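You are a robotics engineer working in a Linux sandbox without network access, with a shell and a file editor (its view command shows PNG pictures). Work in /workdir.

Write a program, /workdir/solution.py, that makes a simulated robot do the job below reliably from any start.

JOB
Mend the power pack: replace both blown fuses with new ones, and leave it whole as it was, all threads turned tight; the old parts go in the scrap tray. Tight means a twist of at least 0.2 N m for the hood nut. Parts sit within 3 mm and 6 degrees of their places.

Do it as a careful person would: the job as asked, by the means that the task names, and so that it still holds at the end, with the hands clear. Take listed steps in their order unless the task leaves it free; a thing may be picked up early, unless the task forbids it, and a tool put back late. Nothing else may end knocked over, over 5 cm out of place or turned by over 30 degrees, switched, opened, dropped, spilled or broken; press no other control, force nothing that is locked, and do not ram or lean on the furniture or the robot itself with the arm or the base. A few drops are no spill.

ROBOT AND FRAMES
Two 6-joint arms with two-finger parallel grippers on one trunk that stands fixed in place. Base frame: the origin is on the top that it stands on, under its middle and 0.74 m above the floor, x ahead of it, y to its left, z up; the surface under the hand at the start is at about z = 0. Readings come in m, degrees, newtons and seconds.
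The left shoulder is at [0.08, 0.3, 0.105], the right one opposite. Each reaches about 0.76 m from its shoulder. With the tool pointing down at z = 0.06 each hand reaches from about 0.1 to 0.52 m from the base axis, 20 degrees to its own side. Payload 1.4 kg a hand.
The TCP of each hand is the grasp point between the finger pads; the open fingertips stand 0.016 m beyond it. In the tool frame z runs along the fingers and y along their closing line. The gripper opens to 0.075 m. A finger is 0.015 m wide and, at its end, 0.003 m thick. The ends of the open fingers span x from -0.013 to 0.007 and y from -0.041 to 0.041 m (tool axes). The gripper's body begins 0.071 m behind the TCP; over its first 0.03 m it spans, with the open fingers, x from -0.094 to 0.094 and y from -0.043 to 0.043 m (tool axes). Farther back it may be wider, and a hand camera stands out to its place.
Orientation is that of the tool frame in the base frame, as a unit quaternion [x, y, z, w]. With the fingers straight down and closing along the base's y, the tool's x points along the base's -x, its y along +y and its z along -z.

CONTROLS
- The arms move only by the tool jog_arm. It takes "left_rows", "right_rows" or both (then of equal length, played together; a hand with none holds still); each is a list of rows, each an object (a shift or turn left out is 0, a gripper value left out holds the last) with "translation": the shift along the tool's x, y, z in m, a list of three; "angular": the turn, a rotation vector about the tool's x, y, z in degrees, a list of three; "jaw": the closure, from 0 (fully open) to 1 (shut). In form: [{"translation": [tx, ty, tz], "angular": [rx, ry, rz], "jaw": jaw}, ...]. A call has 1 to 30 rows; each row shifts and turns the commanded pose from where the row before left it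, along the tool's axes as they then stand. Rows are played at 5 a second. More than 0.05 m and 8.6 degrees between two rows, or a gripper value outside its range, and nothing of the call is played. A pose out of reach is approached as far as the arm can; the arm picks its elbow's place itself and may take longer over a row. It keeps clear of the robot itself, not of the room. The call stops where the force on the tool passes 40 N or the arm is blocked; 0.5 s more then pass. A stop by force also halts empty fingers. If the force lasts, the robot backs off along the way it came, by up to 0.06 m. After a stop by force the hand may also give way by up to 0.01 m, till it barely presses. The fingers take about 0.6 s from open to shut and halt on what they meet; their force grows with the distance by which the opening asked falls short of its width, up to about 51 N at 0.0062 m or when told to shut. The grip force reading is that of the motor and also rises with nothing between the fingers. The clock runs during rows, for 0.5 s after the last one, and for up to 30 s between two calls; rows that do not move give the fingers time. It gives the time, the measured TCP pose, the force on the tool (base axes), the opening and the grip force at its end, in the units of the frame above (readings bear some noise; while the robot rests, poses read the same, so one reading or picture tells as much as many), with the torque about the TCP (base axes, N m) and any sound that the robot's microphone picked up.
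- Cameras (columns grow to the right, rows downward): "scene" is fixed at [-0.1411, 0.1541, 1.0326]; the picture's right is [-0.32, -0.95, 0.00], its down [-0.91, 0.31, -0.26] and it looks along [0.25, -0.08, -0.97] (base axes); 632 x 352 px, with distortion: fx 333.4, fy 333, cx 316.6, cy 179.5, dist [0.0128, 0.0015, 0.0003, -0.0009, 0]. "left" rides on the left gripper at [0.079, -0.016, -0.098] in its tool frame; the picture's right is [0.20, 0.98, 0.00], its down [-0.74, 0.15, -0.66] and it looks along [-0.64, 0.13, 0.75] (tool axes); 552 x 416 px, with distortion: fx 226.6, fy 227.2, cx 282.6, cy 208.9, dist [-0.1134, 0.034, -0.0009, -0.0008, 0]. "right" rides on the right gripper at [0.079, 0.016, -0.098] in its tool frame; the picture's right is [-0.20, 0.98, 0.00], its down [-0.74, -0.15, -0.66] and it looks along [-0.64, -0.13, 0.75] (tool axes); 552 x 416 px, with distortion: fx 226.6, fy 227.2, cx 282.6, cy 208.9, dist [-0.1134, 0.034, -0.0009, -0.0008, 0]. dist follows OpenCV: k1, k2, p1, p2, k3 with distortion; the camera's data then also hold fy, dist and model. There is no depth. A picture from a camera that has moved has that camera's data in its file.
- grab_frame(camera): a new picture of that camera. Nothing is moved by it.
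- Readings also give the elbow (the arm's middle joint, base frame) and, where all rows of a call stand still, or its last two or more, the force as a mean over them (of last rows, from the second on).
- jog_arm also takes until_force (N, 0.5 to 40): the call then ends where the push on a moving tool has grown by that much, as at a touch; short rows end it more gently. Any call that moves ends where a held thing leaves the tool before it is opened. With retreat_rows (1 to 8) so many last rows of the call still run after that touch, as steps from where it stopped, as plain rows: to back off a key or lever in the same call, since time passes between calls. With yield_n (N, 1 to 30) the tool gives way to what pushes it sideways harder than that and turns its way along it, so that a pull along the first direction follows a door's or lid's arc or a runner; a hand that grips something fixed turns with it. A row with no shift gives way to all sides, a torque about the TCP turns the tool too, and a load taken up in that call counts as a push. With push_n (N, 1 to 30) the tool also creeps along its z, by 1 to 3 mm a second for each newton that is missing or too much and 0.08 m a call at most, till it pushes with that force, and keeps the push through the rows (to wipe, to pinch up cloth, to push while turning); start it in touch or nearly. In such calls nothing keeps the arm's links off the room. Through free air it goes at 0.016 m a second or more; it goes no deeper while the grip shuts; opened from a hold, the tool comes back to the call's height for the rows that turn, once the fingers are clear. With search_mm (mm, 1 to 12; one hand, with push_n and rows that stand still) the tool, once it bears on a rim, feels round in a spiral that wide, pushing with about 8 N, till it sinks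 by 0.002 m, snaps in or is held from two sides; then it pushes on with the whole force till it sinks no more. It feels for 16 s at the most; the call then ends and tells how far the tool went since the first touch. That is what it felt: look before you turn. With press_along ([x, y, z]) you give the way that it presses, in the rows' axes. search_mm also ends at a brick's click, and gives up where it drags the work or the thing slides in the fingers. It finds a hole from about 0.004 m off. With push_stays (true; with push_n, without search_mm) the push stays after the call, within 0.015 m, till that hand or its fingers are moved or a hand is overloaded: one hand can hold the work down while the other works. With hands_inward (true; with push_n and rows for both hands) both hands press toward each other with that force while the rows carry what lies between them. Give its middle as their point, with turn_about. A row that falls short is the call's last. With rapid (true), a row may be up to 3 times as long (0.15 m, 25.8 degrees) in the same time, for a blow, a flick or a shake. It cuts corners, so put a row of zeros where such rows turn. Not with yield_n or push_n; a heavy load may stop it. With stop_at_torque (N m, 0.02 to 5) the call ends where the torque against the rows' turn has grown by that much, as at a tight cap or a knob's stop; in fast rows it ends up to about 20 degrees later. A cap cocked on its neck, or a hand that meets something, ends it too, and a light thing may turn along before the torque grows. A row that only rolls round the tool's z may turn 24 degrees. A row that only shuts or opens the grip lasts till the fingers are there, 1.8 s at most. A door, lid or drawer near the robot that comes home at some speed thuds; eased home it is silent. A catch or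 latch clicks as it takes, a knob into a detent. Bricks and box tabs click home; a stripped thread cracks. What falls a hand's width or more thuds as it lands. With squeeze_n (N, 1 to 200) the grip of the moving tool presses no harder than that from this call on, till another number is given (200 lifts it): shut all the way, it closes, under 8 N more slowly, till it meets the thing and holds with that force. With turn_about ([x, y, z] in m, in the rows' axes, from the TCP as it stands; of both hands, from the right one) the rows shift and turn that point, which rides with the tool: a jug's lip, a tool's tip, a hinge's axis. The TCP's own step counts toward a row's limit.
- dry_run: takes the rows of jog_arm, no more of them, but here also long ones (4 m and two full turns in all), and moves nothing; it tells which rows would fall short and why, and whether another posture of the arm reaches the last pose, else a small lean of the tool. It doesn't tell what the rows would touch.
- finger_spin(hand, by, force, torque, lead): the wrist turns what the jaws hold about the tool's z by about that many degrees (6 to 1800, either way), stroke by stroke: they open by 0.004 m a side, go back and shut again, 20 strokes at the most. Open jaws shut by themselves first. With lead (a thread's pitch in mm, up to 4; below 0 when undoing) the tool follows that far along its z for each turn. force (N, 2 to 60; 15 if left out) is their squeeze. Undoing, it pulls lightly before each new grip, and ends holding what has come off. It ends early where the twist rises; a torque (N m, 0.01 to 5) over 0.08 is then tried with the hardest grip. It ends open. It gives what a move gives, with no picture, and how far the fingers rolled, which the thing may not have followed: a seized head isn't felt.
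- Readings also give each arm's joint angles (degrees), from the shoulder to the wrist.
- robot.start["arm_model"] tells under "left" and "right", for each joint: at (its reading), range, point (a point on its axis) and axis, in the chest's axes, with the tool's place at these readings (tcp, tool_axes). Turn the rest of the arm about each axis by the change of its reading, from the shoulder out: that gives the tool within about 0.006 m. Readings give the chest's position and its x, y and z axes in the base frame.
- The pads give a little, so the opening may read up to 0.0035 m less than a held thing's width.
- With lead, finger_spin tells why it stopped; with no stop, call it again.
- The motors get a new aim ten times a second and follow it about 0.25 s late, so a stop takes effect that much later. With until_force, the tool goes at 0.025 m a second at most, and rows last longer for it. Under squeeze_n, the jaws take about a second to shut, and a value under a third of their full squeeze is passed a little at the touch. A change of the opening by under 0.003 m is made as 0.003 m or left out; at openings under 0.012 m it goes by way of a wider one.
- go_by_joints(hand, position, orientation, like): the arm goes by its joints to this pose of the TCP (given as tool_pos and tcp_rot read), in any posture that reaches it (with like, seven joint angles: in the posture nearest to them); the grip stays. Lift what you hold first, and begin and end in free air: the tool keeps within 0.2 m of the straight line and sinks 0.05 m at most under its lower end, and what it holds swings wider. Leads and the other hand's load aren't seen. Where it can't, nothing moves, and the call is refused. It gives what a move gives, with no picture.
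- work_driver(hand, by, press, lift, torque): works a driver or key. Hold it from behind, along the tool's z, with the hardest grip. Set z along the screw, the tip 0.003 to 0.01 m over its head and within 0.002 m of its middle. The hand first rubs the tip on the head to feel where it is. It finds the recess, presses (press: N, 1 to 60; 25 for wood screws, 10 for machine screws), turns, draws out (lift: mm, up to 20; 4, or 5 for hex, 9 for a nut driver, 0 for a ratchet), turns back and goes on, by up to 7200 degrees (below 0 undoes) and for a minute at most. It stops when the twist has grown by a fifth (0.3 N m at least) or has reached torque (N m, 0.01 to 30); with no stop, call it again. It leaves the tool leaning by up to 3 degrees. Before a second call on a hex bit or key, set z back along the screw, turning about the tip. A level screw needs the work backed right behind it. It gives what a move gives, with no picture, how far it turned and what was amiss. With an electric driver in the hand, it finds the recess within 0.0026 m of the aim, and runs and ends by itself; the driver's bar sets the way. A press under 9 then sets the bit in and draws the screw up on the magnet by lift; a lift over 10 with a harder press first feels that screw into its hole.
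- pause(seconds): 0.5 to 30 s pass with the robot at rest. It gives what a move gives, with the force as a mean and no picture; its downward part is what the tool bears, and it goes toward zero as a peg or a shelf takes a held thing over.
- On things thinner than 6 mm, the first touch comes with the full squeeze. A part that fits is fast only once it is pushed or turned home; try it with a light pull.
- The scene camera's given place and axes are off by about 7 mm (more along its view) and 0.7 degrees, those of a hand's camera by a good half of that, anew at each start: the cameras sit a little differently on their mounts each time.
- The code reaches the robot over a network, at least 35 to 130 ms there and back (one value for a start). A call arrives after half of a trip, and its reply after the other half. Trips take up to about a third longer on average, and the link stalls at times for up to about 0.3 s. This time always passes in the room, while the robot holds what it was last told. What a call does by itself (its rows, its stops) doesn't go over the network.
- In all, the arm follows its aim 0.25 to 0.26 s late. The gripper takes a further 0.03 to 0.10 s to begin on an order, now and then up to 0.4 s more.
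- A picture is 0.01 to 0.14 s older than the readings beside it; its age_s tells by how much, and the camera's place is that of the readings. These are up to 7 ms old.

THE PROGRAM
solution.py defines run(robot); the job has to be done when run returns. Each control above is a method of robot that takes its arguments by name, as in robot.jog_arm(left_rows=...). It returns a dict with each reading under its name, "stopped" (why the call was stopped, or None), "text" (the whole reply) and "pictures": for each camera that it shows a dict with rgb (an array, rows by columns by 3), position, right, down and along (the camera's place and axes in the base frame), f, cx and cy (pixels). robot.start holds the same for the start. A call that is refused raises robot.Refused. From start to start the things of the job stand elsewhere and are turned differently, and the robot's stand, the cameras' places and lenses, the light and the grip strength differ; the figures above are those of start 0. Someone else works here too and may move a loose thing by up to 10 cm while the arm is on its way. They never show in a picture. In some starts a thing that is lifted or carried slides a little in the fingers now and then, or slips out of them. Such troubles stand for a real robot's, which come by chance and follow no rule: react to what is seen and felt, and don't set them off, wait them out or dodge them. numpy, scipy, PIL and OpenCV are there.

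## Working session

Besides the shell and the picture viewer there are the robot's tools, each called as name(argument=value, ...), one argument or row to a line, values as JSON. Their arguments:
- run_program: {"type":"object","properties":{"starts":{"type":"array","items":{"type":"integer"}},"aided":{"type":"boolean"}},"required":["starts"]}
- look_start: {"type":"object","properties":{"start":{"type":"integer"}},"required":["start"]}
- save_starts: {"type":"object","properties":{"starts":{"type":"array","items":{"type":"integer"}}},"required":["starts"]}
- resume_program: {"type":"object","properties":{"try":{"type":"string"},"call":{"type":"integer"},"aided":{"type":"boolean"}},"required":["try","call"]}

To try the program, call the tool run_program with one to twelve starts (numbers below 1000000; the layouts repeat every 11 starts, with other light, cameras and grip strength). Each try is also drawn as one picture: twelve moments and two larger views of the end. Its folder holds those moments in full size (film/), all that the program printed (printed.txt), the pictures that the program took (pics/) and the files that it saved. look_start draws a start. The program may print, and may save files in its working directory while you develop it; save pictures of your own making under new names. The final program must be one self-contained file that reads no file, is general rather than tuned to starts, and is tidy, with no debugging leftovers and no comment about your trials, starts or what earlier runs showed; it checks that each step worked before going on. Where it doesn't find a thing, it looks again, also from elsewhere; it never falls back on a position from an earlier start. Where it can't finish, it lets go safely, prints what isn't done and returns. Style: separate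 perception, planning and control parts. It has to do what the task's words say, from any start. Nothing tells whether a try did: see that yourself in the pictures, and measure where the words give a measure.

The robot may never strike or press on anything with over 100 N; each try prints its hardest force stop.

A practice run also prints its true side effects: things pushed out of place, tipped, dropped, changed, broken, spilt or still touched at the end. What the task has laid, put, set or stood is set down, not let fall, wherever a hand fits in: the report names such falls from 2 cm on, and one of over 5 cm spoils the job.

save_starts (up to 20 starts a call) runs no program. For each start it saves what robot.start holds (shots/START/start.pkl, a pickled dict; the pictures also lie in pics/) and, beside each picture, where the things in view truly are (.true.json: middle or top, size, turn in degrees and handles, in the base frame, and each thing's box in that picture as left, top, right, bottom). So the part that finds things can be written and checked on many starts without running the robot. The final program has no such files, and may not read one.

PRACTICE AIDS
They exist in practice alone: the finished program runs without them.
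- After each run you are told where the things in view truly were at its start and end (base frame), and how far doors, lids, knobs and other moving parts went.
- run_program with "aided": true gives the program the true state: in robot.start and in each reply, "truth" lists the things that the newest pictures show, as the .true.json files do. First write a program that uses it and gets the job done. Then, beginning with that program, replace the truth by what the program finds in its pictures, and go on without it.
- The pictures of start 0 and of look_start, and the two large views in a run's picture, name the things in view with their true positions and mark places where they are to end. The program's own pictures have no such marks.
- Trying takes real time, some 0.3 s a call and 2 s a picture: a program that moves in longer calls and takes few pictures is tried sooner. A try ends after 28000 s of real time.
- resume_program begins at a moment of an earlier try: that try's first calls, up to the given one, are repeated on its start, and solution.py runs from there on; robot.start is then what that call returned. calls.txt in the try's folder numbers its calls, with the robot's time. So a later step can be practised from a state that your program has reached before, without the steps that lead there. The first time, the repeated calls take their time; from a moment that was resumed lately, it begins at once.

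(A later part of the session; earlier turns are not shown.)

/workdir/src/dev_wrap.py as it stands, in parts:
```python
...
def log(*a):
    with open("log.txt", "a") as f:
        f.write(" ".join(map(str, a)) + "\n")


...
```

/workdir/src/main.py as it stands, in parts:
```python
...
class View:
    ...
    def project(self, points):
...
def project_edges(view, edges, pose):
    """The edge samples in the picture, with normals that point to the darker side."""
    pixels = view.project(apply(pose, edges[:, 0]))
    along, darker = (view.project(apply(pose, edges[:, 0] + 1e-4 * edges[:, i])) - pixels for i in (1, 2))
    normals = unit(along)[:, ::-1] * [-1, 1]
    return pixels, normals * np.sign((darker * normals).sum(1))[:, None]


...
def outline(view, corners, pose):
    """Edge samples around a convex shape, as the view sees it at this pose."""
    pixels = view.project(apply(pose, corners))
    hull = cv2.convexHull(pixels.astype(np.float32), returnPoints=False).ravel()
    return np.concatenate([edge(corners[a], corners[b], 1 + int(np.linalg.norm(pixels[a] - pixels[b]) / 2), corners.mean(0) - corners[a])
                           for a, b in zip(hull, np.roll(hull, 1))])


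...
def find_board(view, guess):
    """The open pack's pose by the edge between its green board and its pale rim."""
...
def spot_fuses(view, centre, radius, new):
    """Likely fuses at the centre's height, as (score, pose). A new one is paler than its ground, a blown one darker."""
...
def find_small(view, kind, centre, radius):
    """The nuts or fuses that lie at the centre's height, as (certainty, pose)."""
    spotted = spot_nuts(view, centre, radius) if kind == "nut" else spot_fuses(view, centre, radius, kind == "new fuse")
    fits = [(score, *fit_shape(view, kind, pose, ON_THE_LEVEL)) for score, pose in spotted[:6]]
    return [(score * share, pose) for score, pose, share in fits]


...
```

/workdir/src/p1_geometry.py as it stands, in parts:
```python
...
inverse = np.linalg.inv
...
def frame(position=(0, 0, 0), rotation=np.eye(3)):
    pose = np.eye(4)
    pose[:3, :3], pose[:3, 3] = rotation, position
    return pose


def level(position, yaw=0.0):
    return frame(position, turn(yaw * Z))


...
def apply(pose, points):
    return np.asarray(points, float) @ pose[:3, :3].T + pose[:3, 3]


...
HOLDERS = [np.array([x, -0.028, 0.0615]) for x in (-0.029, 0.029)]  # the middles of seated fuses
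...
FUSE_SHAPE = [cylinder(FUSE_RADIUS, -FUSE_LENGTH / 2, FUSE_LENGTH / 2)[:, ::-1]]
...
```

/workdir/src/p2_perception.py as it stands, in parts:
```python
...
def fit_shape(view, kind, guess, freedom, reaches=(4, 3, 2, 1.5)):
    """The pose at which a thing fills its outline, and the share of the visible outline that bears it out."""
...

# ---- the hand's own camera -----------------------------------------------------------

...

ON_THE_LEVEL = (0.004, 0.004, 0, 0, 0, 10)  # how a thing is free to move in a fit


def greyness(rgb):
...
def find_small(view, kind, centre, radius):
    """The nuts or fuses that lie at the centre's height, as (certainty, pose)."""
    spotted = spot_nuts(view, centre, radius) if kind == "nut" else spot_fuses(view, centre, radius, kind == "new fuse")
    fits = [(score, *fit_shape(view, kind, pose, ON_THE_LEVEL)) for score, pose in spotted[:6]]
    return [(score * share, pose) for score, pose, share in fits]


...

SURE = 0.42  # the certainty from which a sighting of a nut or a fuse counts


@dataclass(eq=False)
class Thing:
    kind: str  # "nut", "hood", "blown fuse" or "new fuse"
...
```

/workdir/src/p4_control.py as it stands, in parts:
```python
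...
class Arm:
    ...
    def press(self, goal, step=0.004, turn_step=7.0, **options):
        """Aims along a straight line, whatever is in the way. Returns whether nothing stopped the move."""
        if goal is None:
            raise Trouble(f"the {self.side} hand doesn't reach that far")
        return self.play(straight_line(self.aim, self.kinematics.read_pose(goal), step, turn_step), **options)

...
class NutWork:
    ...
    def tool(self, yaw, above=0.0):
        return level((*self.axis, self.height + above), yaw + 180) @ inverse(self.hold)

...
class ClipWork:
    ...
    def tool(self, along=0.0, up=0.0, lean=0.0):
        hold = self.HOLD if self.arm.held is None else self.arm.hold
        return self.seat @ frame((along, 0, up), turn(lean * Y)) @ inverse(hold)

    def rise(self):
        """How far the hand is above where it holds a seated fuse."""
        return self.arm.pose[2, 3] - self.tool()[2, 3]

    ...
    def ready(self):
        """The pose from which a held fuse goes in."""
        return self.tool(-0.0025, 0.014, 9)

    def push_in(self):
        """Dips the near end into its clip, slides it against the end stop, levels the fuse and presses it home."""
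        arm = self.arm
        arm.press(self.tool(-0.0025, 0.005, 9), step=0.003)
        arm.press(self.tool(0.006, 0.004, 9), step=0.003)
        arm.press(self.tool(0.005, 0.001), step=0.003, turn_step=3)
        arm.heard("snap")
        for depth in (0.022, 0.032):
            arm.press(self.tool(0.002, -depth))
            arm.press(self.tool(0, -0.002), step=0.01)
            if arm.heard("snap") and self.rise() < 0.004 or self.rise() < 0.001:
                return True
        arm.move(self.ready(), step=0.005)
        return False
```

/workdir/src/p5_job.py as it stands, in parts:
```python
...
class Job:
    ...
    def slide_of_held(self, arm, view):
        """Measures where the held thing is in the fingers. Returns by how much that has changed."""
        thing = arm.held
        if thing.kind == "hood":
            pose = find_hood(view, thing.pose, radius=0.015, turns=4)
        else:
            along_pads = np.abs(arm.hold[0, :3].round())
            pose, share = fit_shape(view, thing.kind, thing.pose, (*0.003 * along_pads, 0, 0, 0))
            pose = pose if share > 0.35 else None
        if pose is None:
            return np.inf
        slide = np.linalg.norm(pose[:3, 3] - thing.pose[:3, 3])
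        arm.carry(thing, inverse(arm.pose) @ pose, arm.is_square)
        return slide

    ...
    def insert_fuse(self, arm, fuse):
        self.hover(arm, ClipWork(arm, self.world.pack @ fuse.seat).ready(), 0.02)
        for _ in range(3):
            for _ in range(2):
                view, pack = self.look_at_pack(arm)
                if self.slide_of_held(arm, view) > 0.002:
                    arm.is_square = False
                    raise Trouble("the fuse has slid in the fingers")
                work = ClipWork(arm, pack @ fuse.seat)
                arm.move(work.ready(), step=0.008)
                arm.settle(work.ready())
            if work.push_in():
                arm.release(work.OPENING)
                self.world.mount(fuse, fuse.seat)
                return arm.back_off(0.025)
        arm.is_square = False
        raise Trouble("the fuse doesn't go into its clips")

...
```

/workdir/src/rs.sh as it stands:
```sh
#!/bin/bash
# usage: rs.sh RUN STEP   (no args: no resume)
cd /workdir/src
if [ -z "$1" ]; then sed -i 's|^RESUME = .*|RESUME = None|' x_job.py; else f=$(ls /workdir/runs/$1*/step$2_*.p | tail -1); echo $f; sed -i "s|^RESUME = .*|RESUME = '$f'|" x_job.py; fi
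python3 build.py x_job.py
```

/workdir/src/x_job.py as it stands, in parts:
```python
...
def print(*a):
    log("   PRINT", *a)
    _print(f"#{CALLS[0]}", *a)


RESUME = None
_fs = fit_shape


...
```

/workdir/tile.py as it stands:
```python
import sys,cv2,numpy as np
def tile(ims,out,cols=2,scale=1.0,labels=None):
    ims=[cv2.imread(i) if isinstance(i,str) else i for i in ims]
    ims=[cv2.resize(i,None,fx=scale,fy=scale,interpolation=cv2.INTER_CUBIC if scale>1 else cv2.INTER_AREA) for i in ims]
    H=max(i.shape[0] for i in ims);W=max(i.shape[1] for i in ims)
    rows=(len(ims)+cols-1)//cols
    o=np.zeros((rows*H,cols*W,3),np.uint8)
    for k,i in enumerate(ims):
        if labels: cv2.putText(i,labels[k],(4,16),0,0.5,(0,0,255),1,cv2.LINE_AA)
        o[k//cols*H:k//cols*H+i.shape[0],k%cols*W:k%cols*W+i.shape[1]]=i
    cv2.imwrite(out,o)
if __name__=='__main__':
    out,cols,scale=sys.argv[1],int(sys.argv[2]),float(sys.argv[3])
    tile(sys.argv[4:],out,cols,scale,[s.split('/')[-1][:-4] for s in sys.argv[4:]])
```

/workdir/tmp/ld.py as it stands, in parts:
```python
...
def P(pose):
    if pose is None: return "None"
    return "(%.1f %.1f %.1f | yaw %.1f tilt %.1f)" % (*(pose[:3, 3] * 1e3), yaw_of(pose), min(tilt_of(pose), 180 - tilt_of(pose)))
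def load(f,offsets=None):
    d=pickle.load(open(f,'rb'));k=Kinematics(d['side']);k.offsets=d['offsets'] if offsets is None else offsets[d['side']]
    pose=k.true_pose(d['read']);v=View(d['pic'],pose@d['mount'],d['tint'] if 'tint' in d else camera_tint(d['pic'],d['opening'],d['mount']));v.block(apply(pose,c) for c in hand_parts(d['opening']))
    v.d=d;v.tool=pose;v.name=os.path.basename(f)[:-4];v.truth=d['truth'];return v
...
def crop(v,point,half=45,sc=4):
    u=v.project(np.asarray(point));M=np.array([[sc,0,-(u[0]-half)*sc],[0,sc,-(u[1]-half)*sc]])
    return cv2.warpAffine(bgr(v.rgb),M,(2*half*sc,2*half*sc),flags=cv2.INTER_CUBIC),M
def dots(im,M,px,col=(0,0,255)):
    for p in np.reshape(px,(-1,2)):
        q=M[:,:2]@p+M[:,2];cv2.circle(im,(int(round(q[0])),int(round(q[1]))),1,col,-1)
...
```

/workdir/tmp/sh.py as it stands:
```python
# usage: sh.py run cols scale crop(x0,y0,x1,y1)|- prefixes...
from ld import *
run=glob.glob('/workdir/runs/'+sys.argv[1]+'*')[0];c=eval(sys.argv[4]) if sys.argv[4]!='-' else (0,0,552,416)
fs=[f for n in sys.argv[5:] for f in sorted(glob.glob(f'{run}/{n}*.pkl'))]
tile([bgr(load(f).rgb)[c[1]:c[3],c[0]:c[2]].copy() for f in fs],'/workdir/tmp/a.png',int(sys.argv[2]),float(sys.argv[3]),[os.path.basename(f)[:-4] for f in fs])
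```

```bash
cd /workdir/runs/037_start6; sed -n '/===== 8/,/PRINT/p' log.txt | cut -c1-170; grep -A3 -B1 "fit_shape new" log.txt | grep "fit_shape\|look" | head -30
```

```text
===== 8 fit the first new fuse call 252
#254 l go<withdraw<try_to_go 9 (252.7 350.7 158.6 y15 t3.8) lag 0.5 1.1 1.4 / -0.3 Fz -2.4 Tz 0.03 w20.7 g0  
#256 r go<try_to_go<approach 26 (111.9 72.1 65.4 y139 t9.5) lag 0.8 -0.5 -0.8 / -0.4 Fz 0.8 Tz 0.0 w23.9 g0  
   approach -> ('right', Grasp(width=0.01, gap=0.007, yaw=180, lean=0, roll=10)) 1.74s
   look 257_r_close_in
   sees new fuse True table (99.5 66.8 5.0 | yaw -39.9 tilt 0.0)
#258 r press<move<close_in 4 (105.6 70.1 41.9 y140 t9.8) lag -0.5 0.1 -1.8 / 0.1 Fz 0.7 Tz -0.01 w23.9 g0  
#259 r settle<close_in<pick_up 1 (105.1 70.8 41.1 y140 t9.7) lag -0.5 -0.4 -2.2 / -0.0 Fz 1.5 Tz 0.02 w23.9 g0  
   look 260_r_close_in
   sees new fuse True table (97.1 67.8 5.0 | yaw -40.2 tilt 0.0)
#261 r press<move<close_in 2 (101.5 69.9 27.2 y140 t9.6) lag -0.6 -0.7 -2.0 / -0.3 Fz 0.7 Tz 0.04 w23.9 g0  
#262 r settle<close_in<pick_up 1 (100.8 69.9 25.4 y140 t9.8) lag -0.3 -1.2 -1.2 / -0.1 Fz 0.3 Tz 0.03 w23.9 g0  
   look 263_r_close_in
   sees new fuse True table (97.4 67.4 5.0 | yaw -39.9 tilt 0.0)
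#264 r press<touch<pick_up 4 (100.1 68.5 23.3 y140 t9.9) lag 0.0 -0.7 -14.9 / 0.2 Fz -0.5 Tz 0.01 w23.9 g0 stopped in row 4 (right hand): the force on the tool changed by
#265 r press<touch<pick_up 4 (100.7 67.7 22.7 y140 t10.0) lag -0.6 0.1 -14.3 / -0.0 Fz 0.8 Tz 0.0 w23.9 g0 stopped in row 4 (right hand): the force on the tool changed by
#266 r press<touch<pick_up 4 (99.9 67.2 22.6 y140 t10.2) lag 0.2 0.6 -14.1 / 0.1 Fz 0.3 Tz -0.01 w23.9 g0 stopped in row 3 (right hand): the force on the tool changed by 
   touch -> 7.1 0.01s
#267 r grip<take_hold<pick_up 1 (99.9 67.2 22.2 y140 t10.3) lag 0.0 0.0 0.4 / -0.3 Fz 0.2 Tz -0.03 w8.5 g51  
   look 268_r_take_hold
   fit_shape new fuse moved [2.3 0.  0. ] 0.55
   slide_of_held -> 2.3 0.02s
#269 r press<move<back_off 4 (102.7 74.0 61.8 y140 t10.1) lag 1.7 -1.1 -0.3 / -0.1 Fz -1.2 Tz 0.03 w8.5 g51  
#271 r go<try_to_go<hover 15 (107.9 -89.1 107.4 y89 t8.7) lag 0.1 -0.6 0.6 / -0.6 Fz -1.3 Tz -0.02 w8.5 g51  
   look 272_r_look_at_pack
   find_board -> (134.8 -59.8 0.7 | yaw -91.9 tilt 0.2) 0.03s
   fit_shape new fuse moved [ 0.2 -0.   0. ] 0.51
   slide_of_held -> 0.2 0.02s
#273 r press<move<insert_fuse 3 (105.9 -86.3 87.7 y88 t9.1) lag 0.1 -0.7 1.0 / -0.1 Fz 1.0 Tz 0.05 w8.5 g51  
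#274 r settle<insert_fuse<fit_fuse 1 (106.5 -86.7 88.0 y88 t9.1) lag -0.3 -0.9 1.5 / -0.2 Fz -1.1 Tz 0.02 w8.5 g51  
   look 275_r_look_at_pack
   find_board -> (133.8 -59.7 0.6 | yaw -91.7 tilt 0.2) 0.02s
   fit_shape new fuse moved [ 0.1 -0.  -0. ] 0.59
   slide_of_held -> 0.1 0.02s
#276 r press<move<insert_fuse 1 (105.9 -86.0 88.1 y88 t9.2) lag -1.0 -0.9 0.5 / 0.2 Fz 1.0 Tz -0.01 w8.5 g51  
#277 r settle<insert_fuse<fit_fuse 1 (105.6 -87.0 87.4 y88 t8.9) lag -1.4 -0.6 1.7 / 0.3 Fz 0.4 Tz -0.01 w8.5 g51  
#278 r settle<insert_fuse<fit_fuse 1 (105.2 -87.6 88.1 y89 t8.7) lag -1.5 0.0 1.8 / -0.0 Fz -0.8 Tz -0.01 w8.5 g51  
#279 r press<push_in<insert_fuse 4 (106.0 -86.2 80.6 y88 t9.0) lag -1.0 -0.7 -1.0 / -0.2 Fz 1.2 Tz -0.04 w8.5 g51  
#280 r press<push_in<insert_fuse 3 (105.7 -87.8 80.0 y89 t10.2) lag -0.8 -7.6 -1.7 / -0.2 Fz 3.6 Tz 0.03 w8.5 g51  
#281 r press<push_in<insert_fuse 3 (105.4 -85.8 82.0 y89 t1.9) lag -0.5 -6.4 -6.6 / -0.3 Fz 4.1 Tz -0.01 w8.5 g51  
#282 r press<push_in<insert_fuse 6 (104.5 -85.4 80.5 y88 t2.5) lag 0.5 -3.4 -28.2 / -0.1 Fz 24.5 Tz 0.04 w8.5 g51  
#283 r press<push_in<insert_fuse 3 (105.2 -85.1 81.4 y88 t1.3) lag -0.2 -2.1 -8.9 / -0.1 Fz 7.4 Tz 0.01 w8.5 g51  
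#284 r press<push_in<insert_fuse 8 (104.4 -87.6 75.7 y88 t2.3) lag 0.7 -1.0 -33.3 / 0.0 Fz 28.8 Tz 0.01 w8.5 g51  
#285 r press<push_in<insert_fuse 4 (104.9 -85.6 80.2 y88 t1.7) lag 0.1 -1.7 -7.7 / -0.1 Fz 6.5 Tz 0.02 w8.5 g51  
#286 r press<move<push_in 4 (105.4 -87.0 85.2 y88 t8.6) lag -0.4 -0.0 3.5 / -0.1 Fz -0.2 Tz -0.07 w8.5 g51  
   push_in -> False 0.03s
   look 287_r_look_at_pack
   find_board -> (134.2 -59.9 0.7 | yaw -92.0 tilt 0.3) 0.03s
   fit_shape new fuse moved [-0. -0.  0.] 0.34
   slide_of_held -> inf 0.02s
   PRINT Trying to fit the first new fuse: the fuse has slid in the fingers.
   look 268_r_take_hold
   fit_shape new fuse moved [2.3 0.  0. ] 0.55
   fit_shape new fuse moved [ 0.2 -0.   0. ] 0.51
   fit_shape new fuse moved [ 0.1 -0.  -0. ] 0.59
   fit_shape new fuse moved [-0. -0.  0.] 0.34
   look 313_r_take_hold
   fit_shape new fuse moved [ 1.7  0.  -0. ] 0.68
   fit_shape new fuse moved [ 0.6 -0.   0. ] 0.54
   fit_shape new fuse moved [-0.1 -0.   0. ] 0.44
   fit_shape new fuse moved [ 0.3 -0.   0. ] 0.24
   look 358_r_take_hold
   fit_shape new fuse moved [2.9 0.  0. ] 0.38
   fit_shape new fuse moved [0.5 0.  0. ] 0.33
   look 390_r_take_hold
   fit_shape new fuse moved [ 2. -0.  0.] 0.33
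   fit_shape new fuse moved [ 2.5  0.  -0. ] 0.18
```

```bash
cd /workdir/tmp; python3 sh.py 037 3 1.3 150,100,410,330 260 263 268 272 275 287; grep -n "touch ->\|approach\|sees new" ../runs/037_start6/log.txt | tail -22 | cut -c1-150
```

```text
342:#301 r go<try_to_go<approach 1 (-19.0 -118.6 65.5 y179 t0.7) lag 1.0 -1.2 0.0 / 0.1 Fz 0.5 Tz 0.0 w23.6 g0  
343:   approach -> ('right', Grasp(width=0.01, gap=0.007, yaw=180, lean=0, roll=0)) 1.07s
345:   sees new fuse True table (-20.7 -119.5 5.0 | yaw -0.7 tilt 0.0)
349:   sees new fuse True table (-21.1 -119.4 5.0 | yaw -0.5 tilt 0.0)
353:   sees new fuse True table (-21.5 -119.7 5.0 | yaw -0.6 tilt 0.0)
357:   touch -> 5.4 0.01s
398:   touch -> 7.3 0.01s
402:   sees new fuse True table (-20.9 -120.8 5.0 | yaw -0.1 tilt 0.0)
403:#345 r go<try_to_go<approach 1 (-19.3 -120.5 66.2 y180 t0.6) lag 0.4 -0.4 -0.7 / -0.0 Fz 0.9 Tz 0.0 w23.8 g0  
404:   approach -> ('right', Grasp(width=0.01, gap=0.007, yaw=180, lean=0, roll=0)) 1.13s
406:   sees new fuse True table (-20.8 -120.1 5.0 | yaw -0.9 tilt 0.0)
410:   sees new fuse True table (-22.0 -120.9 5.0 | yaw -0.2 tilt 0.0)
415:   sees new fuse True table (-27.0 -121.0 5.0 | yaw -0.4 tilt 0.0)
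419:   touch -> 5.0 0.01s
439:   touch -> 5.3 0.01s
443:   sees new fuse True table (-18.2 -118.4 5.0 | yaw 0.1 tilt 0.0)
444:#376 r go<try_to_go<approach 1 (-17.4 -118.5 64.9 y-180 t0.4) lag 1.2 0.2 0.7 / -0.3 Fz 1.1 Tz 0.01 w23.8 g0  
445:   approach -> ('right', Grasp(width=0.01, gap=0.007, yaw=180, lean=0, roll=0)) 1.06s
447:   sees new fuse True table (-17.9 -118.6 5.0 | yaw -0.4 tilt 0.0)
453:   sees new fuse True table (-17.9 -118.8 5.0 | yaw -0.7 tilt 0.0)
457:   sees new fuse True table (-23.7 -118.9 5.0 | yaw -0.7 tilt 0.0)
461:   touch -> 5.5 0.01s
```

View /workdir/tmp/a.png

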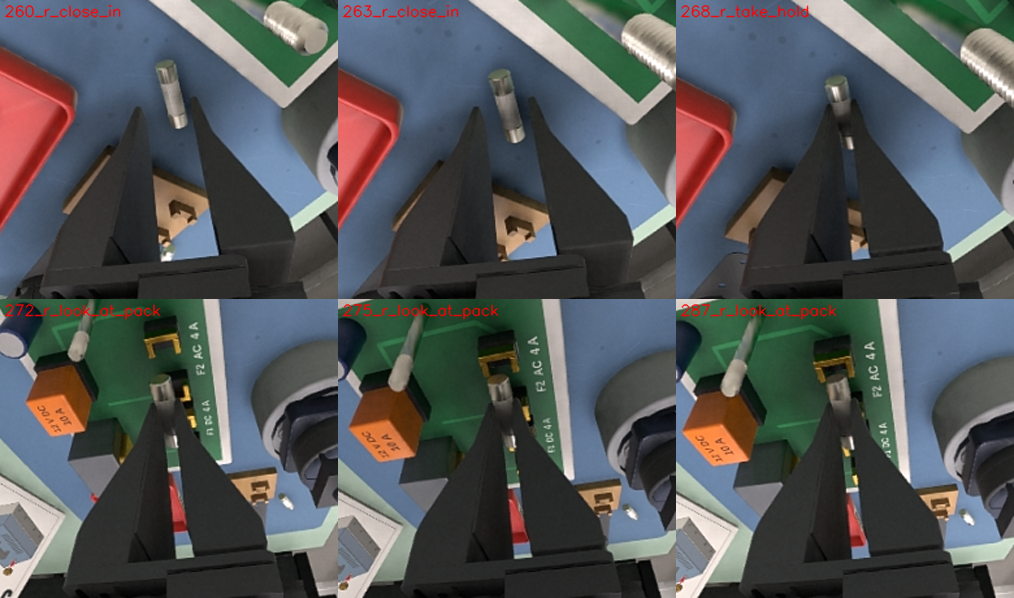

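```bash
cd /workdir/tmp; grep -B1 "touch ->" ../runs/037_start6/log.txt | grep -v "^--" | cut -c1-110 | head -14; cat > t25.py <<'E'
from ld import *
run=glob.glob('/workdir/runs/'+sys.argv[1]+'*')[0]
for f in sorted(glob.glob(run+'/*.pkl')):
    d=pickle.load(open(f,'rb'))
    if d['held'] and d['truth']:
        est=d['pose']@d['hold']
        name={'nut':'hood nut','hood':'power pack hood'}.get(d['held'],d['held'])
        if d['held']=='hood': est=est@frame((0,0,0.082))
        ts=[t for t in d['truth'] if t['name']==name and 'centre' in t]
        if not ts: continue
        t=min(ts,key=lambda t:np.linalg.norm(t['centre']-est[:3,3]))
        print(os.path.basename(f)[:-4],d['held'],P(est),'true-est',((t['centre']-est[:3,3])*1e3).round(1),t['yaw'],t['tilt'],'hold',(d['hold'][:3,3]*1e3).round(1))
print(d['offsets'])
E
python3 t25.py 037 | head -24
```

```text
#121 l stop_pressing<touch<set_down 1 (259.5 321.3 17.5 y0 t0.3) lag 1.1 -0.3 -0.7 / 0.0 Fz 0.1 Tz 0.01 w24.5 
   touch -> -2.2 0.01s
#187 r press<touch<set_down 5 (259.4 -219.9 18.3 y30 t0.2) lag 0.7 -0.0 -6.3 / -0.2 Fz -0.3 Tz -0.01 w24.5 g28
   touch -> -0.7 0.00s
#204 r press<touch<set_down 4 (271.6 -379.0 70.4 y-0 t10.9) lag 4.2 -1.1 -10.9 / 0.2 Fz 0.7 Tz 0.01 w13.7 g51 
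   touch -> 4.0 0.01s
#230 l press<touch<set_down 5 (194.8 176.4 18.9 y-63 t0.1) lag -0.6 0.1 -5.9 / 0.0 Fz 1.0 Tz 0.06 w8.6 g51 sto
   touch -> -1.1 0.00s
#249 l press<touch<set_down 5 (188.7 132.5 18.7 y-3 t0.2) lag 0.2 -0.1 -5.3 / 0.1 Fz -0.5 Tz 0.0 w8.6 g52 stop
   touch -> -1.8 0.00s
#266 r press<touch<pick_up 4 (99.9 67.2 22.6 y140 t10.2) lag 0.2 0.6 -14.1 / 0.1 Fz 0.3 Tz -0.01 w23.9 g0 stop
   touch -> 7.1 0.01s
#296 r press<touch<set_down 4 (-18.5 -121.4 24.7 y-180 t0.5) lag -2.4 1.6 -14.0 / -0.0 Fz -0.1 Tz -0.06 w8.5 g
   touch -> 7.0 0.01s
196_r_take_hold hood (135.7 -60.3 82.4 | yaw 88.0 tilt 0.3) true-est [ 0.3  0.3 -0.4] -90.0 0 hold [ 18.8   0.  111.2]
198_r_remove_hood hood (135.7 -62.4 142.6 | yaw 88.1 tilt 0.2) true-est [-0.7  0.4  0.4] -90.0 0 hold [ 18.4   0.3 110.9]
228_l_tray_unmoved blown fuse (195.4 174.1 62.0 | yaw 116.8 tilt 0.1) true-est [-3.4  0.9  1. ] -61.0 0 hold [-1.4  0.  11. ]
247_l_tray_unmoved blown fuse (191.8 131.6 63.3 | yaw 176.9 tilt 0.7) true-est [-1.8  1.4  1.7] -1.0 2 hold [-2.1  0.  11.4]
268_r_take_hold new fuse (96.9 66.8 9.8 | yaw -39.8 tilt 10.3) true-est [ 3.1 -1.8 -4.8] 141.0 1 hold [-2.1 -0.  12.6]
272_r_look_at_pack new fuse (107.8 -87.4 94.9 | yaw -91.4 tilt 8.9) true-est [ 1.2  0.4 -1.9] 90.0 13 hold [ 0.3  0.  12.6]
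275_r_look_at_pack new fuse (106.5 -85.2 75.5 | yaw -91.8 tilt 9.3) true-est [ 1.5  0.2 -2.5] 90.0 13 hold [ 0.5  0.  12.6]
287_r_look_at_pack new fuse (105.5 -85.7 72.6 | yaw -91.5 tilt 8.8) true-est [ 1.5  0.7 -1.6] 90.0 16 hold [ 0.6  0.  12.6]
313_r_take_hold new fuse (-21.5 -119.7 10.4 | yaw -0.8 tilt 0.3) true-est [ 5.5 -5.3 -5.4] -179.0 4 hold [-1.  -0.  10.1]
317_r_look_at_pack new fuse (102.3 -83.4 96.0 | yaw -91.7 tilt 9.5) true-est [ 0.7 -0.6 -2. ] 90.0 11 hold [ 0.7  0.  10.1]
320_r_look_at_pack new fuse (105.4 -85.5 74.7 | yaw -91.8 tilt 8.8) true-est [ 1.6  0.5 -1.7] 90.0 11 hold [ 1.3  0.  10.1]
331_r_look_at_pack new fuse (105.6 -86.0 70.7 | yaw -91.9 tilt 8.3) true-est [ 1.4  0.  -1.7] 90.0 17 hold [ 1.2  0.  10.1]
358_r_take_hold new fuse (-27.0 -123.0 10.0 | yaw -0.2 tilt 0.3) true-est [11. -5. -5.] -179.0 3 hold [-6.8 -0.  10.6]
362_r_look_at_pack new fuse (104.2 -84.1 94.0 | yaw -91.8 tilt 9.2) true-est [ 0.8 -4.9 -2. ] 90.0 10 hold [-3.9 -0.  10.6]
390_r_take_hold new fuse (-23.7 -119.2 10.5 | yaw -0.9 tilt 0.0) true-est [ 9.7 -4.8 -5.5] -179.0 5 hold [-7.6 -0.  10. ]
394_r_look_at_pack new fuse (103.7 -84.1 92.3 | yaw -92.0 tilt 8.8) true-est [ 0.3 -6.9 -3.3] 90.0 10 hold [-7.6 -0.  10. ]
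[-1.012   0.7059  0.4601  1.0835  0.2813 -0.0012]
```

```bash
cd /workdir/tmp; cat > t26.py <<'E'
from ld import *
ims=[]
for n,h in (('235',0),('272',1),('320',1),('331',1)):
    v=load(glob.glob(f'/workdir/runs/037_start6/{n}*.pkl')[0]) if glob.glob(f'/workdir/runs/037_start6/{n}*.pkl') else None
    if v is None: continue
    pk=find_board(v,level((0.134,-0.06,0),-92))
    im,M=crop(v,apply(pk,HOLDERS[h]),48,5)
    dots(im,M,v.project(apply(pk@frame(HOLDERS[h]),FUSE_SHAPE[0])))
    ims.append(im)
tile(ims,'a.png',2,1)
E
ls ../runs/037_start6/2[2-5]*.pkl | xargs -n1 basename | tr '\n' ' '; sed -i "s/('235',0)/('$(ls ../runs/037_start6/2[3-4]*look_at_pack.pkl | head -1 | xargs basename | cut -c1-3)',0)/" t26.py; python3 t26.py; sed -n '/^#318/,/^#330/p' ../runs/037_start6/log.txt | grep "^#" | cut -c1-130
```

```text
222_l_look_at_pack.pkl 228_l_tray_unmoved.pkl 233_l_set_down.pkl 236_l_look_at_pack.pkl 239_l_look_at_pack.pkl 241_l_look_at_pack.pkl 247_l_tray_unmoved.pkl 252_l_set_down.pkl 257_r_close_in.pkl #318 r press<move<insert_fuse 3 (105.8 -83.9 85.4 y88 t9.8) lag -0.3 -2.0 0.3 / -0.1 Fz 1.2 Tz -0.07 w8.8 g51  
#319 r settle<insert_fuse<fit_fuse 1 (105.3 -85.8 84.8 y88 t8.9) lag -0.1 -1.2 1.2 / -0.2 Fz -1.6 Tz -0.01 w8.8 g51  
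#321 r press<move<insert_fuse 1 (105.5 -85.7 84.7 y88 t9.1) lag -0.6 -0.3 1.4 / -0.1 Fz 0.6 Tz -0.01 w8.8 g51  
#322 r settle<insert_fuse<fit_fuse 1 (104.9 -85.4 86.2 y88 t9.4) lag -0.5 -0.8 1.0 / -0.2 Fz 1.1 Tz 0.03 w8.8 g51  
#323 r press<push_in<insert_fuse 4 (105.1 -85.3 78.6 y88 t9.6) lag -0.1 -0.6 -1.5 / -0.1 Fz 0.8 Tz 0.01 w8.8 g50  
#324 r press<push_in<insert_fuse 3 (105.6 -87.0 78.6 y88 t10.9) lag -0.7 -7.4 -2.8 / -0.0 Fz 1.9 Tz -0.03 w8.8 g51  
#325 r press<push_in<insert_fuse 3 (105.1 -84.9 79.2 y89 t2.5) lag -0.2 -6.9 -6.5 / -0.4 Fz 4.5 Tz 0.03 w8.8 g51  
#326 r press<push_in<insert_fuse 6 (104.7 -85.1 76.5 y88 t3.0) lag 0.3 -3.1 -26.9 / -0.2 Fz 22.9 Tz -0.03 w8.8 g51  
#327 r press<push_in<insert_fuse 3 (105.1 -84.8 77.8 y88 t1.7) lag -0.1 -1.9 -7.9 / -0.1 Fz 6.3 Tz 0.05 w8.8 g51  
#328 r press<push_in<insert_fuse 8 (104.8 -87.1 71.8 y88 t2.3) lag 0.3 -1.0 -32.0 / -0.1 Fz 28.1 Tz -0.05 w8.8 g51  
#329 r press<push_in<insert_fuse 4 (105.1 -85.2 76.4 y88 t2.0) lag -0.1 -1.5 -6.5 / -0.1 Fz 5.4 Tz -0.04 w8.8 g51  
#330 r press<move<push_in 4 (105.6 -86.4 80.8 y88 t8.4) lag -0.7 0.3 5.4 / 0.1 Fz -0.2 Tz 0.03 w8.8 g51  
```

View /workdir/tmp/a.png

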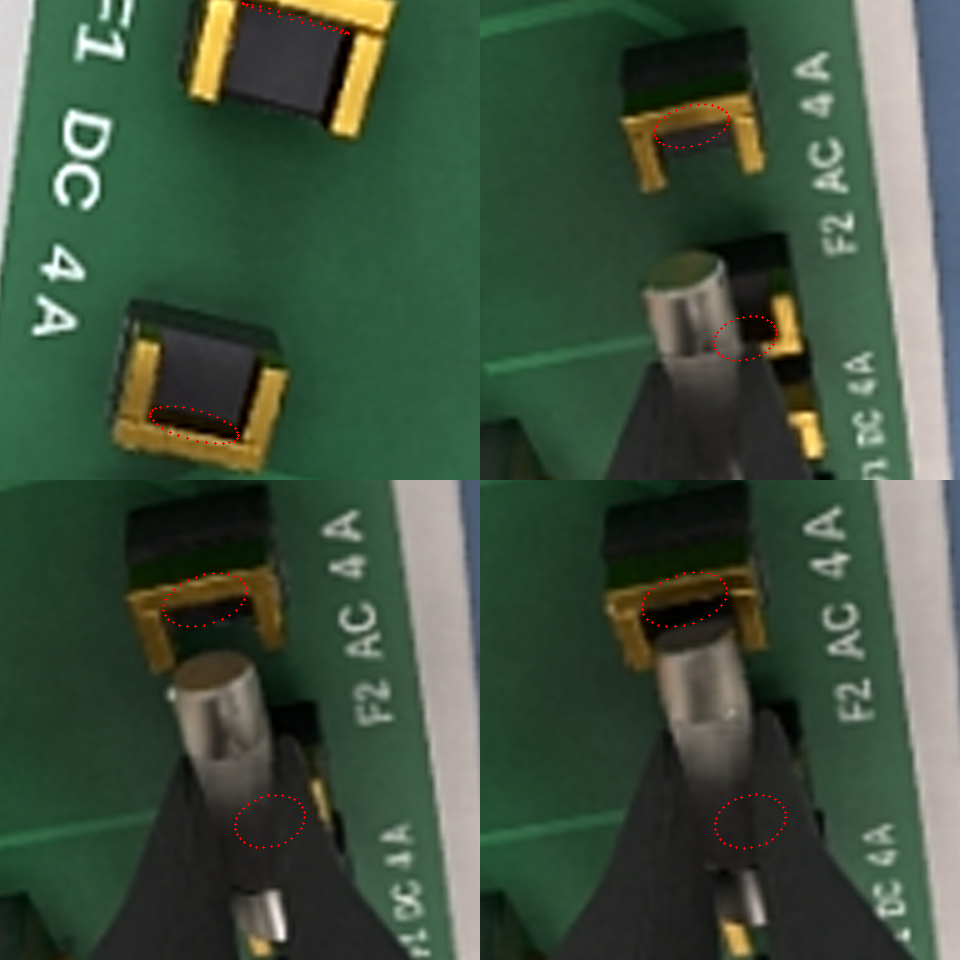

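```bash
cd /workdir/tmp; ls ../runs/037_start6/3[4-9]*close*.pkl | xargs -n1 basename | tr '\n' ' '; cat > t27.py <<'E'
from ld import *
ims=[]
fs=sorted(glob.glob('/workdir/runs/037_start6/3[4-9]*close*.pkl'))
for f in [fs[1],fs[2],fs[5]]+sorted(glob.glob('/workdir/runs/037_start6/358*.pkl')):
    v=load(f);c=np.array([-0.02,-0.12,0.005])
    s=spot_fuses(v,c,0.03,True);fd=find_small(v,'new fuse',c,0.03)
    print(v.name,[(round(float(a),2),P(b)) for a,b in s],[(round(float(a),2),P(b)) for a,b in fd])
    im,M=crop(v,c,48,5)
    if fd: dots(im,M,project_edges(v,outline(v,FUSE_SHAPE[0],fd[0][1]),fd[0][1])[0])
    ims.append(im)
tile(ims,'a.png',2,1)
E
python3 t27.py
```

```text
346_r_close_in.pkl 349_r_close_in.pkl 353_r_close_in.pkl 377_r_close_in.pkl 382_r_close_in.pkl 385_r_close_in.pkl 349_r_close_in [(0.87, '(-24.0 -121.0 5.0 | yaw 0.0 tilt 0.0)'), (0.38, '(-40.5 -118.0 5.0 | yaw 150.0 tilt 0.0)'), (0.35, '(-7.5 -125.5 5.0 | yaw 150.0 tilt 0.0)')] [(0.75, '(-22.0 -121.0 5.0 | yaw 0.3 tilt 0.0)'), (0.09, '(-44.2 -120.6 5.0 | yaw 177.8 tilt 0.0)'), (0.14, '(-8.1 -121.3 5.0 | yaw 178.3 tilt 0.0)')]
353_r_close_in [(0.79, '(-27.0 -119.5 5.0 | yaw 0.0 tilt 0.0)'), (0.34, '(-43.5 -121.0 5.0 | yaw 160.0 tilt 0.0)'), (0.31, '(-10.5 -121.0 5.0 | yaw 160.0 tilt 0.0)')] [(0.52, '(-27.0 -121.0 5.0 | yaw -0.5 tilt 0.0)'), (0.08, '(-42.7 -120.4 5.0 | yaw 179.0 tilt 0.0)'), (0.11, '(-4.8 -121.6 5.0 | yaw 177.5 tilt 0.0)')]
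385_r_close_in [(0.75, '(-24.0 -118.0 5.0 | yaw 0.0 tilt 0.0)'), (0.32, '(-40.5 -124.0 5.0 | yaw 30.0 tilt 0.0)')] [(0.65, '(-19.2 -118.9 5.0 | yaw -0.0 tilt 0.0)'), (0.08, '(-41.9 -118.8 5.0 | yaw 1.8 tilt 0.0)')]
358_r_take_hold [(0.39, '(-24.0 -122.5 5.0 | yaw 0.0 tilt 0.0)')] [(0.25, '(-22.2 -121.5 5.0 | yaw -3.8 tilt 0.0)')]
```

View /workdir/tmp/a.png

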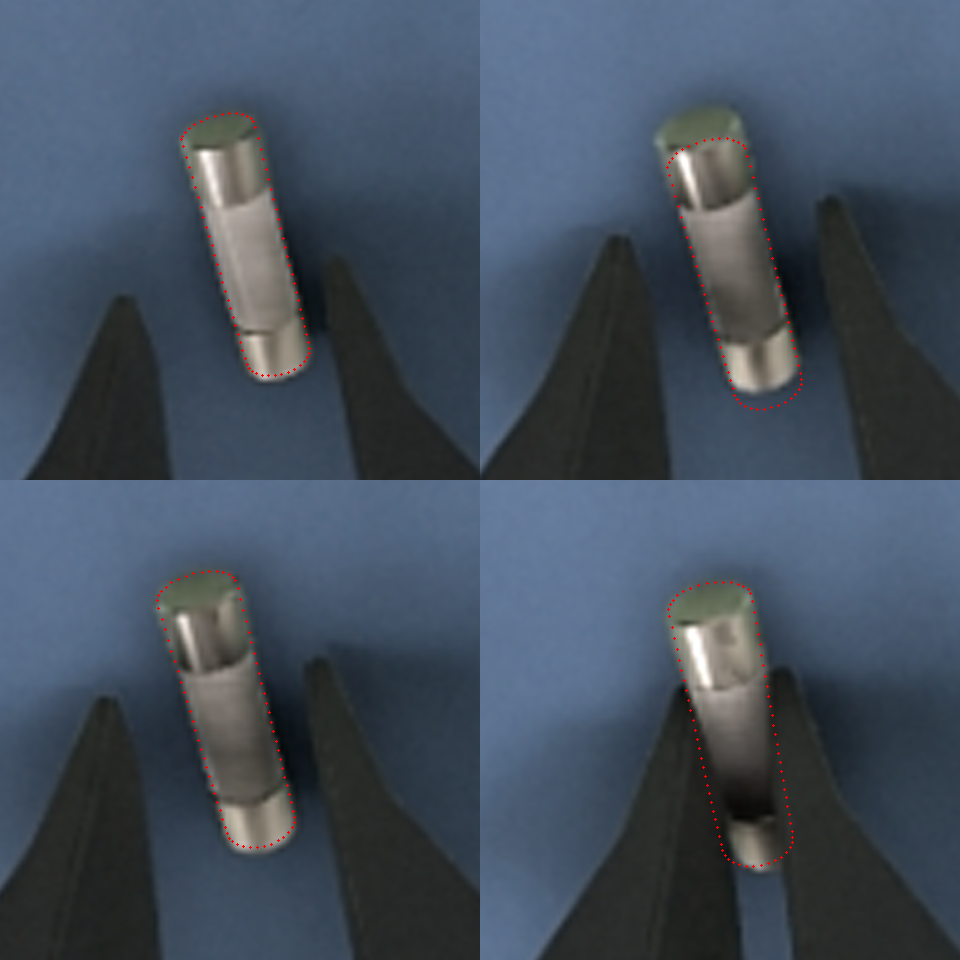

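```bash
cd /workdir/src && python3 - <<'E'
q=open('p2_perception.py').read()
q=q.replace('''# ---- the hand's own camera''','''def best_fit(view, kind, guess, freedom, along=X, spread=(0, 0.003, -0.003, 0.006, -0.006)):
    """The best of the fits that begin at several points along one of the thing's axes."""
    return max((fit_shape(view, kind, guess @ frame(by * along), freedom) for by in spread), key=lambda fit: fit[1])


# ---- the hand's own camera''')
q=q.replace('''    fits = [(score, *fit_shape(view, kind, pose, ON_THE_LEVEL)) for score, pose in spotted[:6]]
''','''    fits = [(score, *(fit_shape if kind == "nut" or score < SURE else best_fit)(view, kind, pose, ON_THE_LEVEL)) for score, pose in spotted[:6]]
''')
q=q.replace('''SURE = 0.42  # the certainty from which a sighting of a nut or a fuse counts


@dataclass(eq=False)''','''
@dataclass(eq=False)''').replace('''# how a thing is free to move in a fit
''','''# how a thing is free to move in a fit
SURE = 0.42  # the certainty from which a sighting of a nut or a fuse counts
''')
open('p2_perception.py','w').write(q)
j=open('p5_job.py').read()
j=j.replace("pose, share = fit_shape(view, thing.kind, thing.pose, (*0.003 * along_pads, 0, 0, 0))","pose, share = best_fit(view, thing.kind, thing.pose, (*0.003 * along_pads, 0, 0, 0), along_pads)")
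j=j.replace("if self.slide_of_held(arm, view) > 0.002:","if 0.002 < self.slide_of_held(arm, view) < np.inf:")
open('p5_job.py','w').write(j)
c=open('p4_control.py').read()
c=c.replace('''        return self.tool(-0.0025, 0.014, 9)
''','''        return self.tool(-0.003, 0.014, 9)
''')
c=c.replace('''        arm.press(self.tool(-0.0025, 0.005, 9), step=0.003)
        arm.press(self.tool(0.006, 0.004, 9), step=0.003)
        arm.press(self.tool(0.005, 0.001), step=0.003, turn_step=3)
''','''        arm.press(self.tool(-0.003, 0.005, 9), step=0.003)
        up = self.rise()
        arm.press(self.tool(-0.003, up, 9))
        arm.press(self.tool(0.009, up - 0.001, 9), step=0.003)
        arm.press(self.tool(0.008, up - 0.005), step=0.003, turn_step=3)
''')
c=c.replace("arm.press(self.tool(0.002, -depth))","arm.press(self.tool(0.004, -depth))")
open('p4_control.py','w').write(c)
x=open('x_job.py').read()
x=x.replace('''_fs = fit_shape
''','''_fs, _bf = fit_shape, best_fit


def best_fit(view, kind, guess, *a, **k):
    import sys
    out = _bf(view, kind, guess, *a, **k)
    if not sys._getframe(1).f_code.co_name.startswith(("<", "find_small")):
        log("   best_fit", kind, "moved", ((inverse(guess) @ out[0])[:3, 3] * 1e3).round(1), "%.2f" % out[1])
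    return out
''')
open('x_job.py','w').write(x)
E
./rs.sh 037 8; cd ../tmp; python3 t27.py | cut -c1-20,130-260
```

```text
/workdir/runs/037_start6/step8_252.p
349_r_close_in [(0.8 -125.5 5.0 | yaw 150.0 tilt 0.0)')] [(0.75, '(-22.0 -121.0 5.0 | yaw 0.3 tilt 0.0)'), (0.09, '(-44.2 -120.6 5.0 | yaw 177.8 tilt 0
353_r_close_in [(0.75 -121.0 5.0 | yaw 160.0 tilt 0.0)')] [(0.62, '(-22.5 -121.0 5.0 | yaw 0.4 tilt 0.0)'), (0.08, '(-42.7 -120.4 5.0 | yaw 179.0 tilt 
385_r_close_in [(0.72 -118.9 5.0 | yaw -0.1 tilt 0.0)'), (0.08, '(-41.9 -118.8 5.0 | yaw 1.8 tilt 0.0)')]
358_r_take_hold [(0.
```

resume_program(
  try="037_start6",
  call=252,
  aided=true,
)

```text
start 6: the program ran to its end; ended at 940 s after 426 calls; force stops 0; side effects: none; picture: runs/038_start6/film.png
truly, at the start (base frame, m): power pack hood middle [0.135, -0.06, 0.082], turned -90.0 degrees; new fuse middle [0.0, 0.2, 0.005], turned 114.0 degrees; new fuse middle [0.1, 0.066, 0.005], turned 141.0 degrees; hood nut middle [0.135, 0.012, 0.097], turned -90.0 degrees; scrap tray top [0.19, 0.155, 0.004], turned -90.0 degrees; scrap tray middle [0.19, 0.155, 0.011], turned -90.0 degrees; power pack leaflet middle [0.454, -0.019, 0.133], turned -76.0 degrees; nail brush middle [0.46, 0.62, 0.137], turned -10.0 degrees; power pack chassis middle [0.135, -0.06, 0.051], turned -90.0 degrees; fuse rest middle [0.065, 0.145, 0.011], turned -90.0 degrees; cross screwdriver middle [0.62, 0.64, 0.135], turned -70.0 degrees
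truly, at the end (base frame, m): power pack hood middle [0.285, -0.373, 0.036], turned -179.0 degrees; orange relay middle [0.169, -0.09, 0.067], turned -90.0 degrees; new fuse middle [0.013, 0.292, 0.005], turned 107.0 degrees; new fuse middle [0.107, -0.089, 0.061], turned 90.0 degrees; hood nut middle [0.258, 0.324, 0.007], turned -46.0 degrees; hood nut middle [0.264, -0.216, 0.007], turned -13.0 degrees; blown fuse middle [0.193, 0.177, 0.009], turned -61.0 degrees; blown fuse middle [0.19, 0.134, 0.009], turned -1.0 degrees; scrap tray top [0.19, 0.155, 0.004], turned -90.0 degrees; scrap tray middle [0.19, 0.155, 0.011], turned -90.0 degrees; power pack chassis middle [0.135, -0.06, 0.051], turned -90.0 degrees; fuse rest middle [0.065, 0.145, 0.011], turned -90.0 degrees; power pack leaflet middle [0.454, -0.019, 0.133], turned -76.0 degrees
#399 Trying to fit the second new fuse: the new fuse isn't where it was seen.
#636 Trying to fit the second new fuse: the new fuse isn't where it was seen.
#676 Trying to fit the second new fuse: no hand gets at the new fuse.
#678 Trying to fit the second new fuse: no hand gets at the new fuse.
#678 FAILED 9 fit the second new fuse
```

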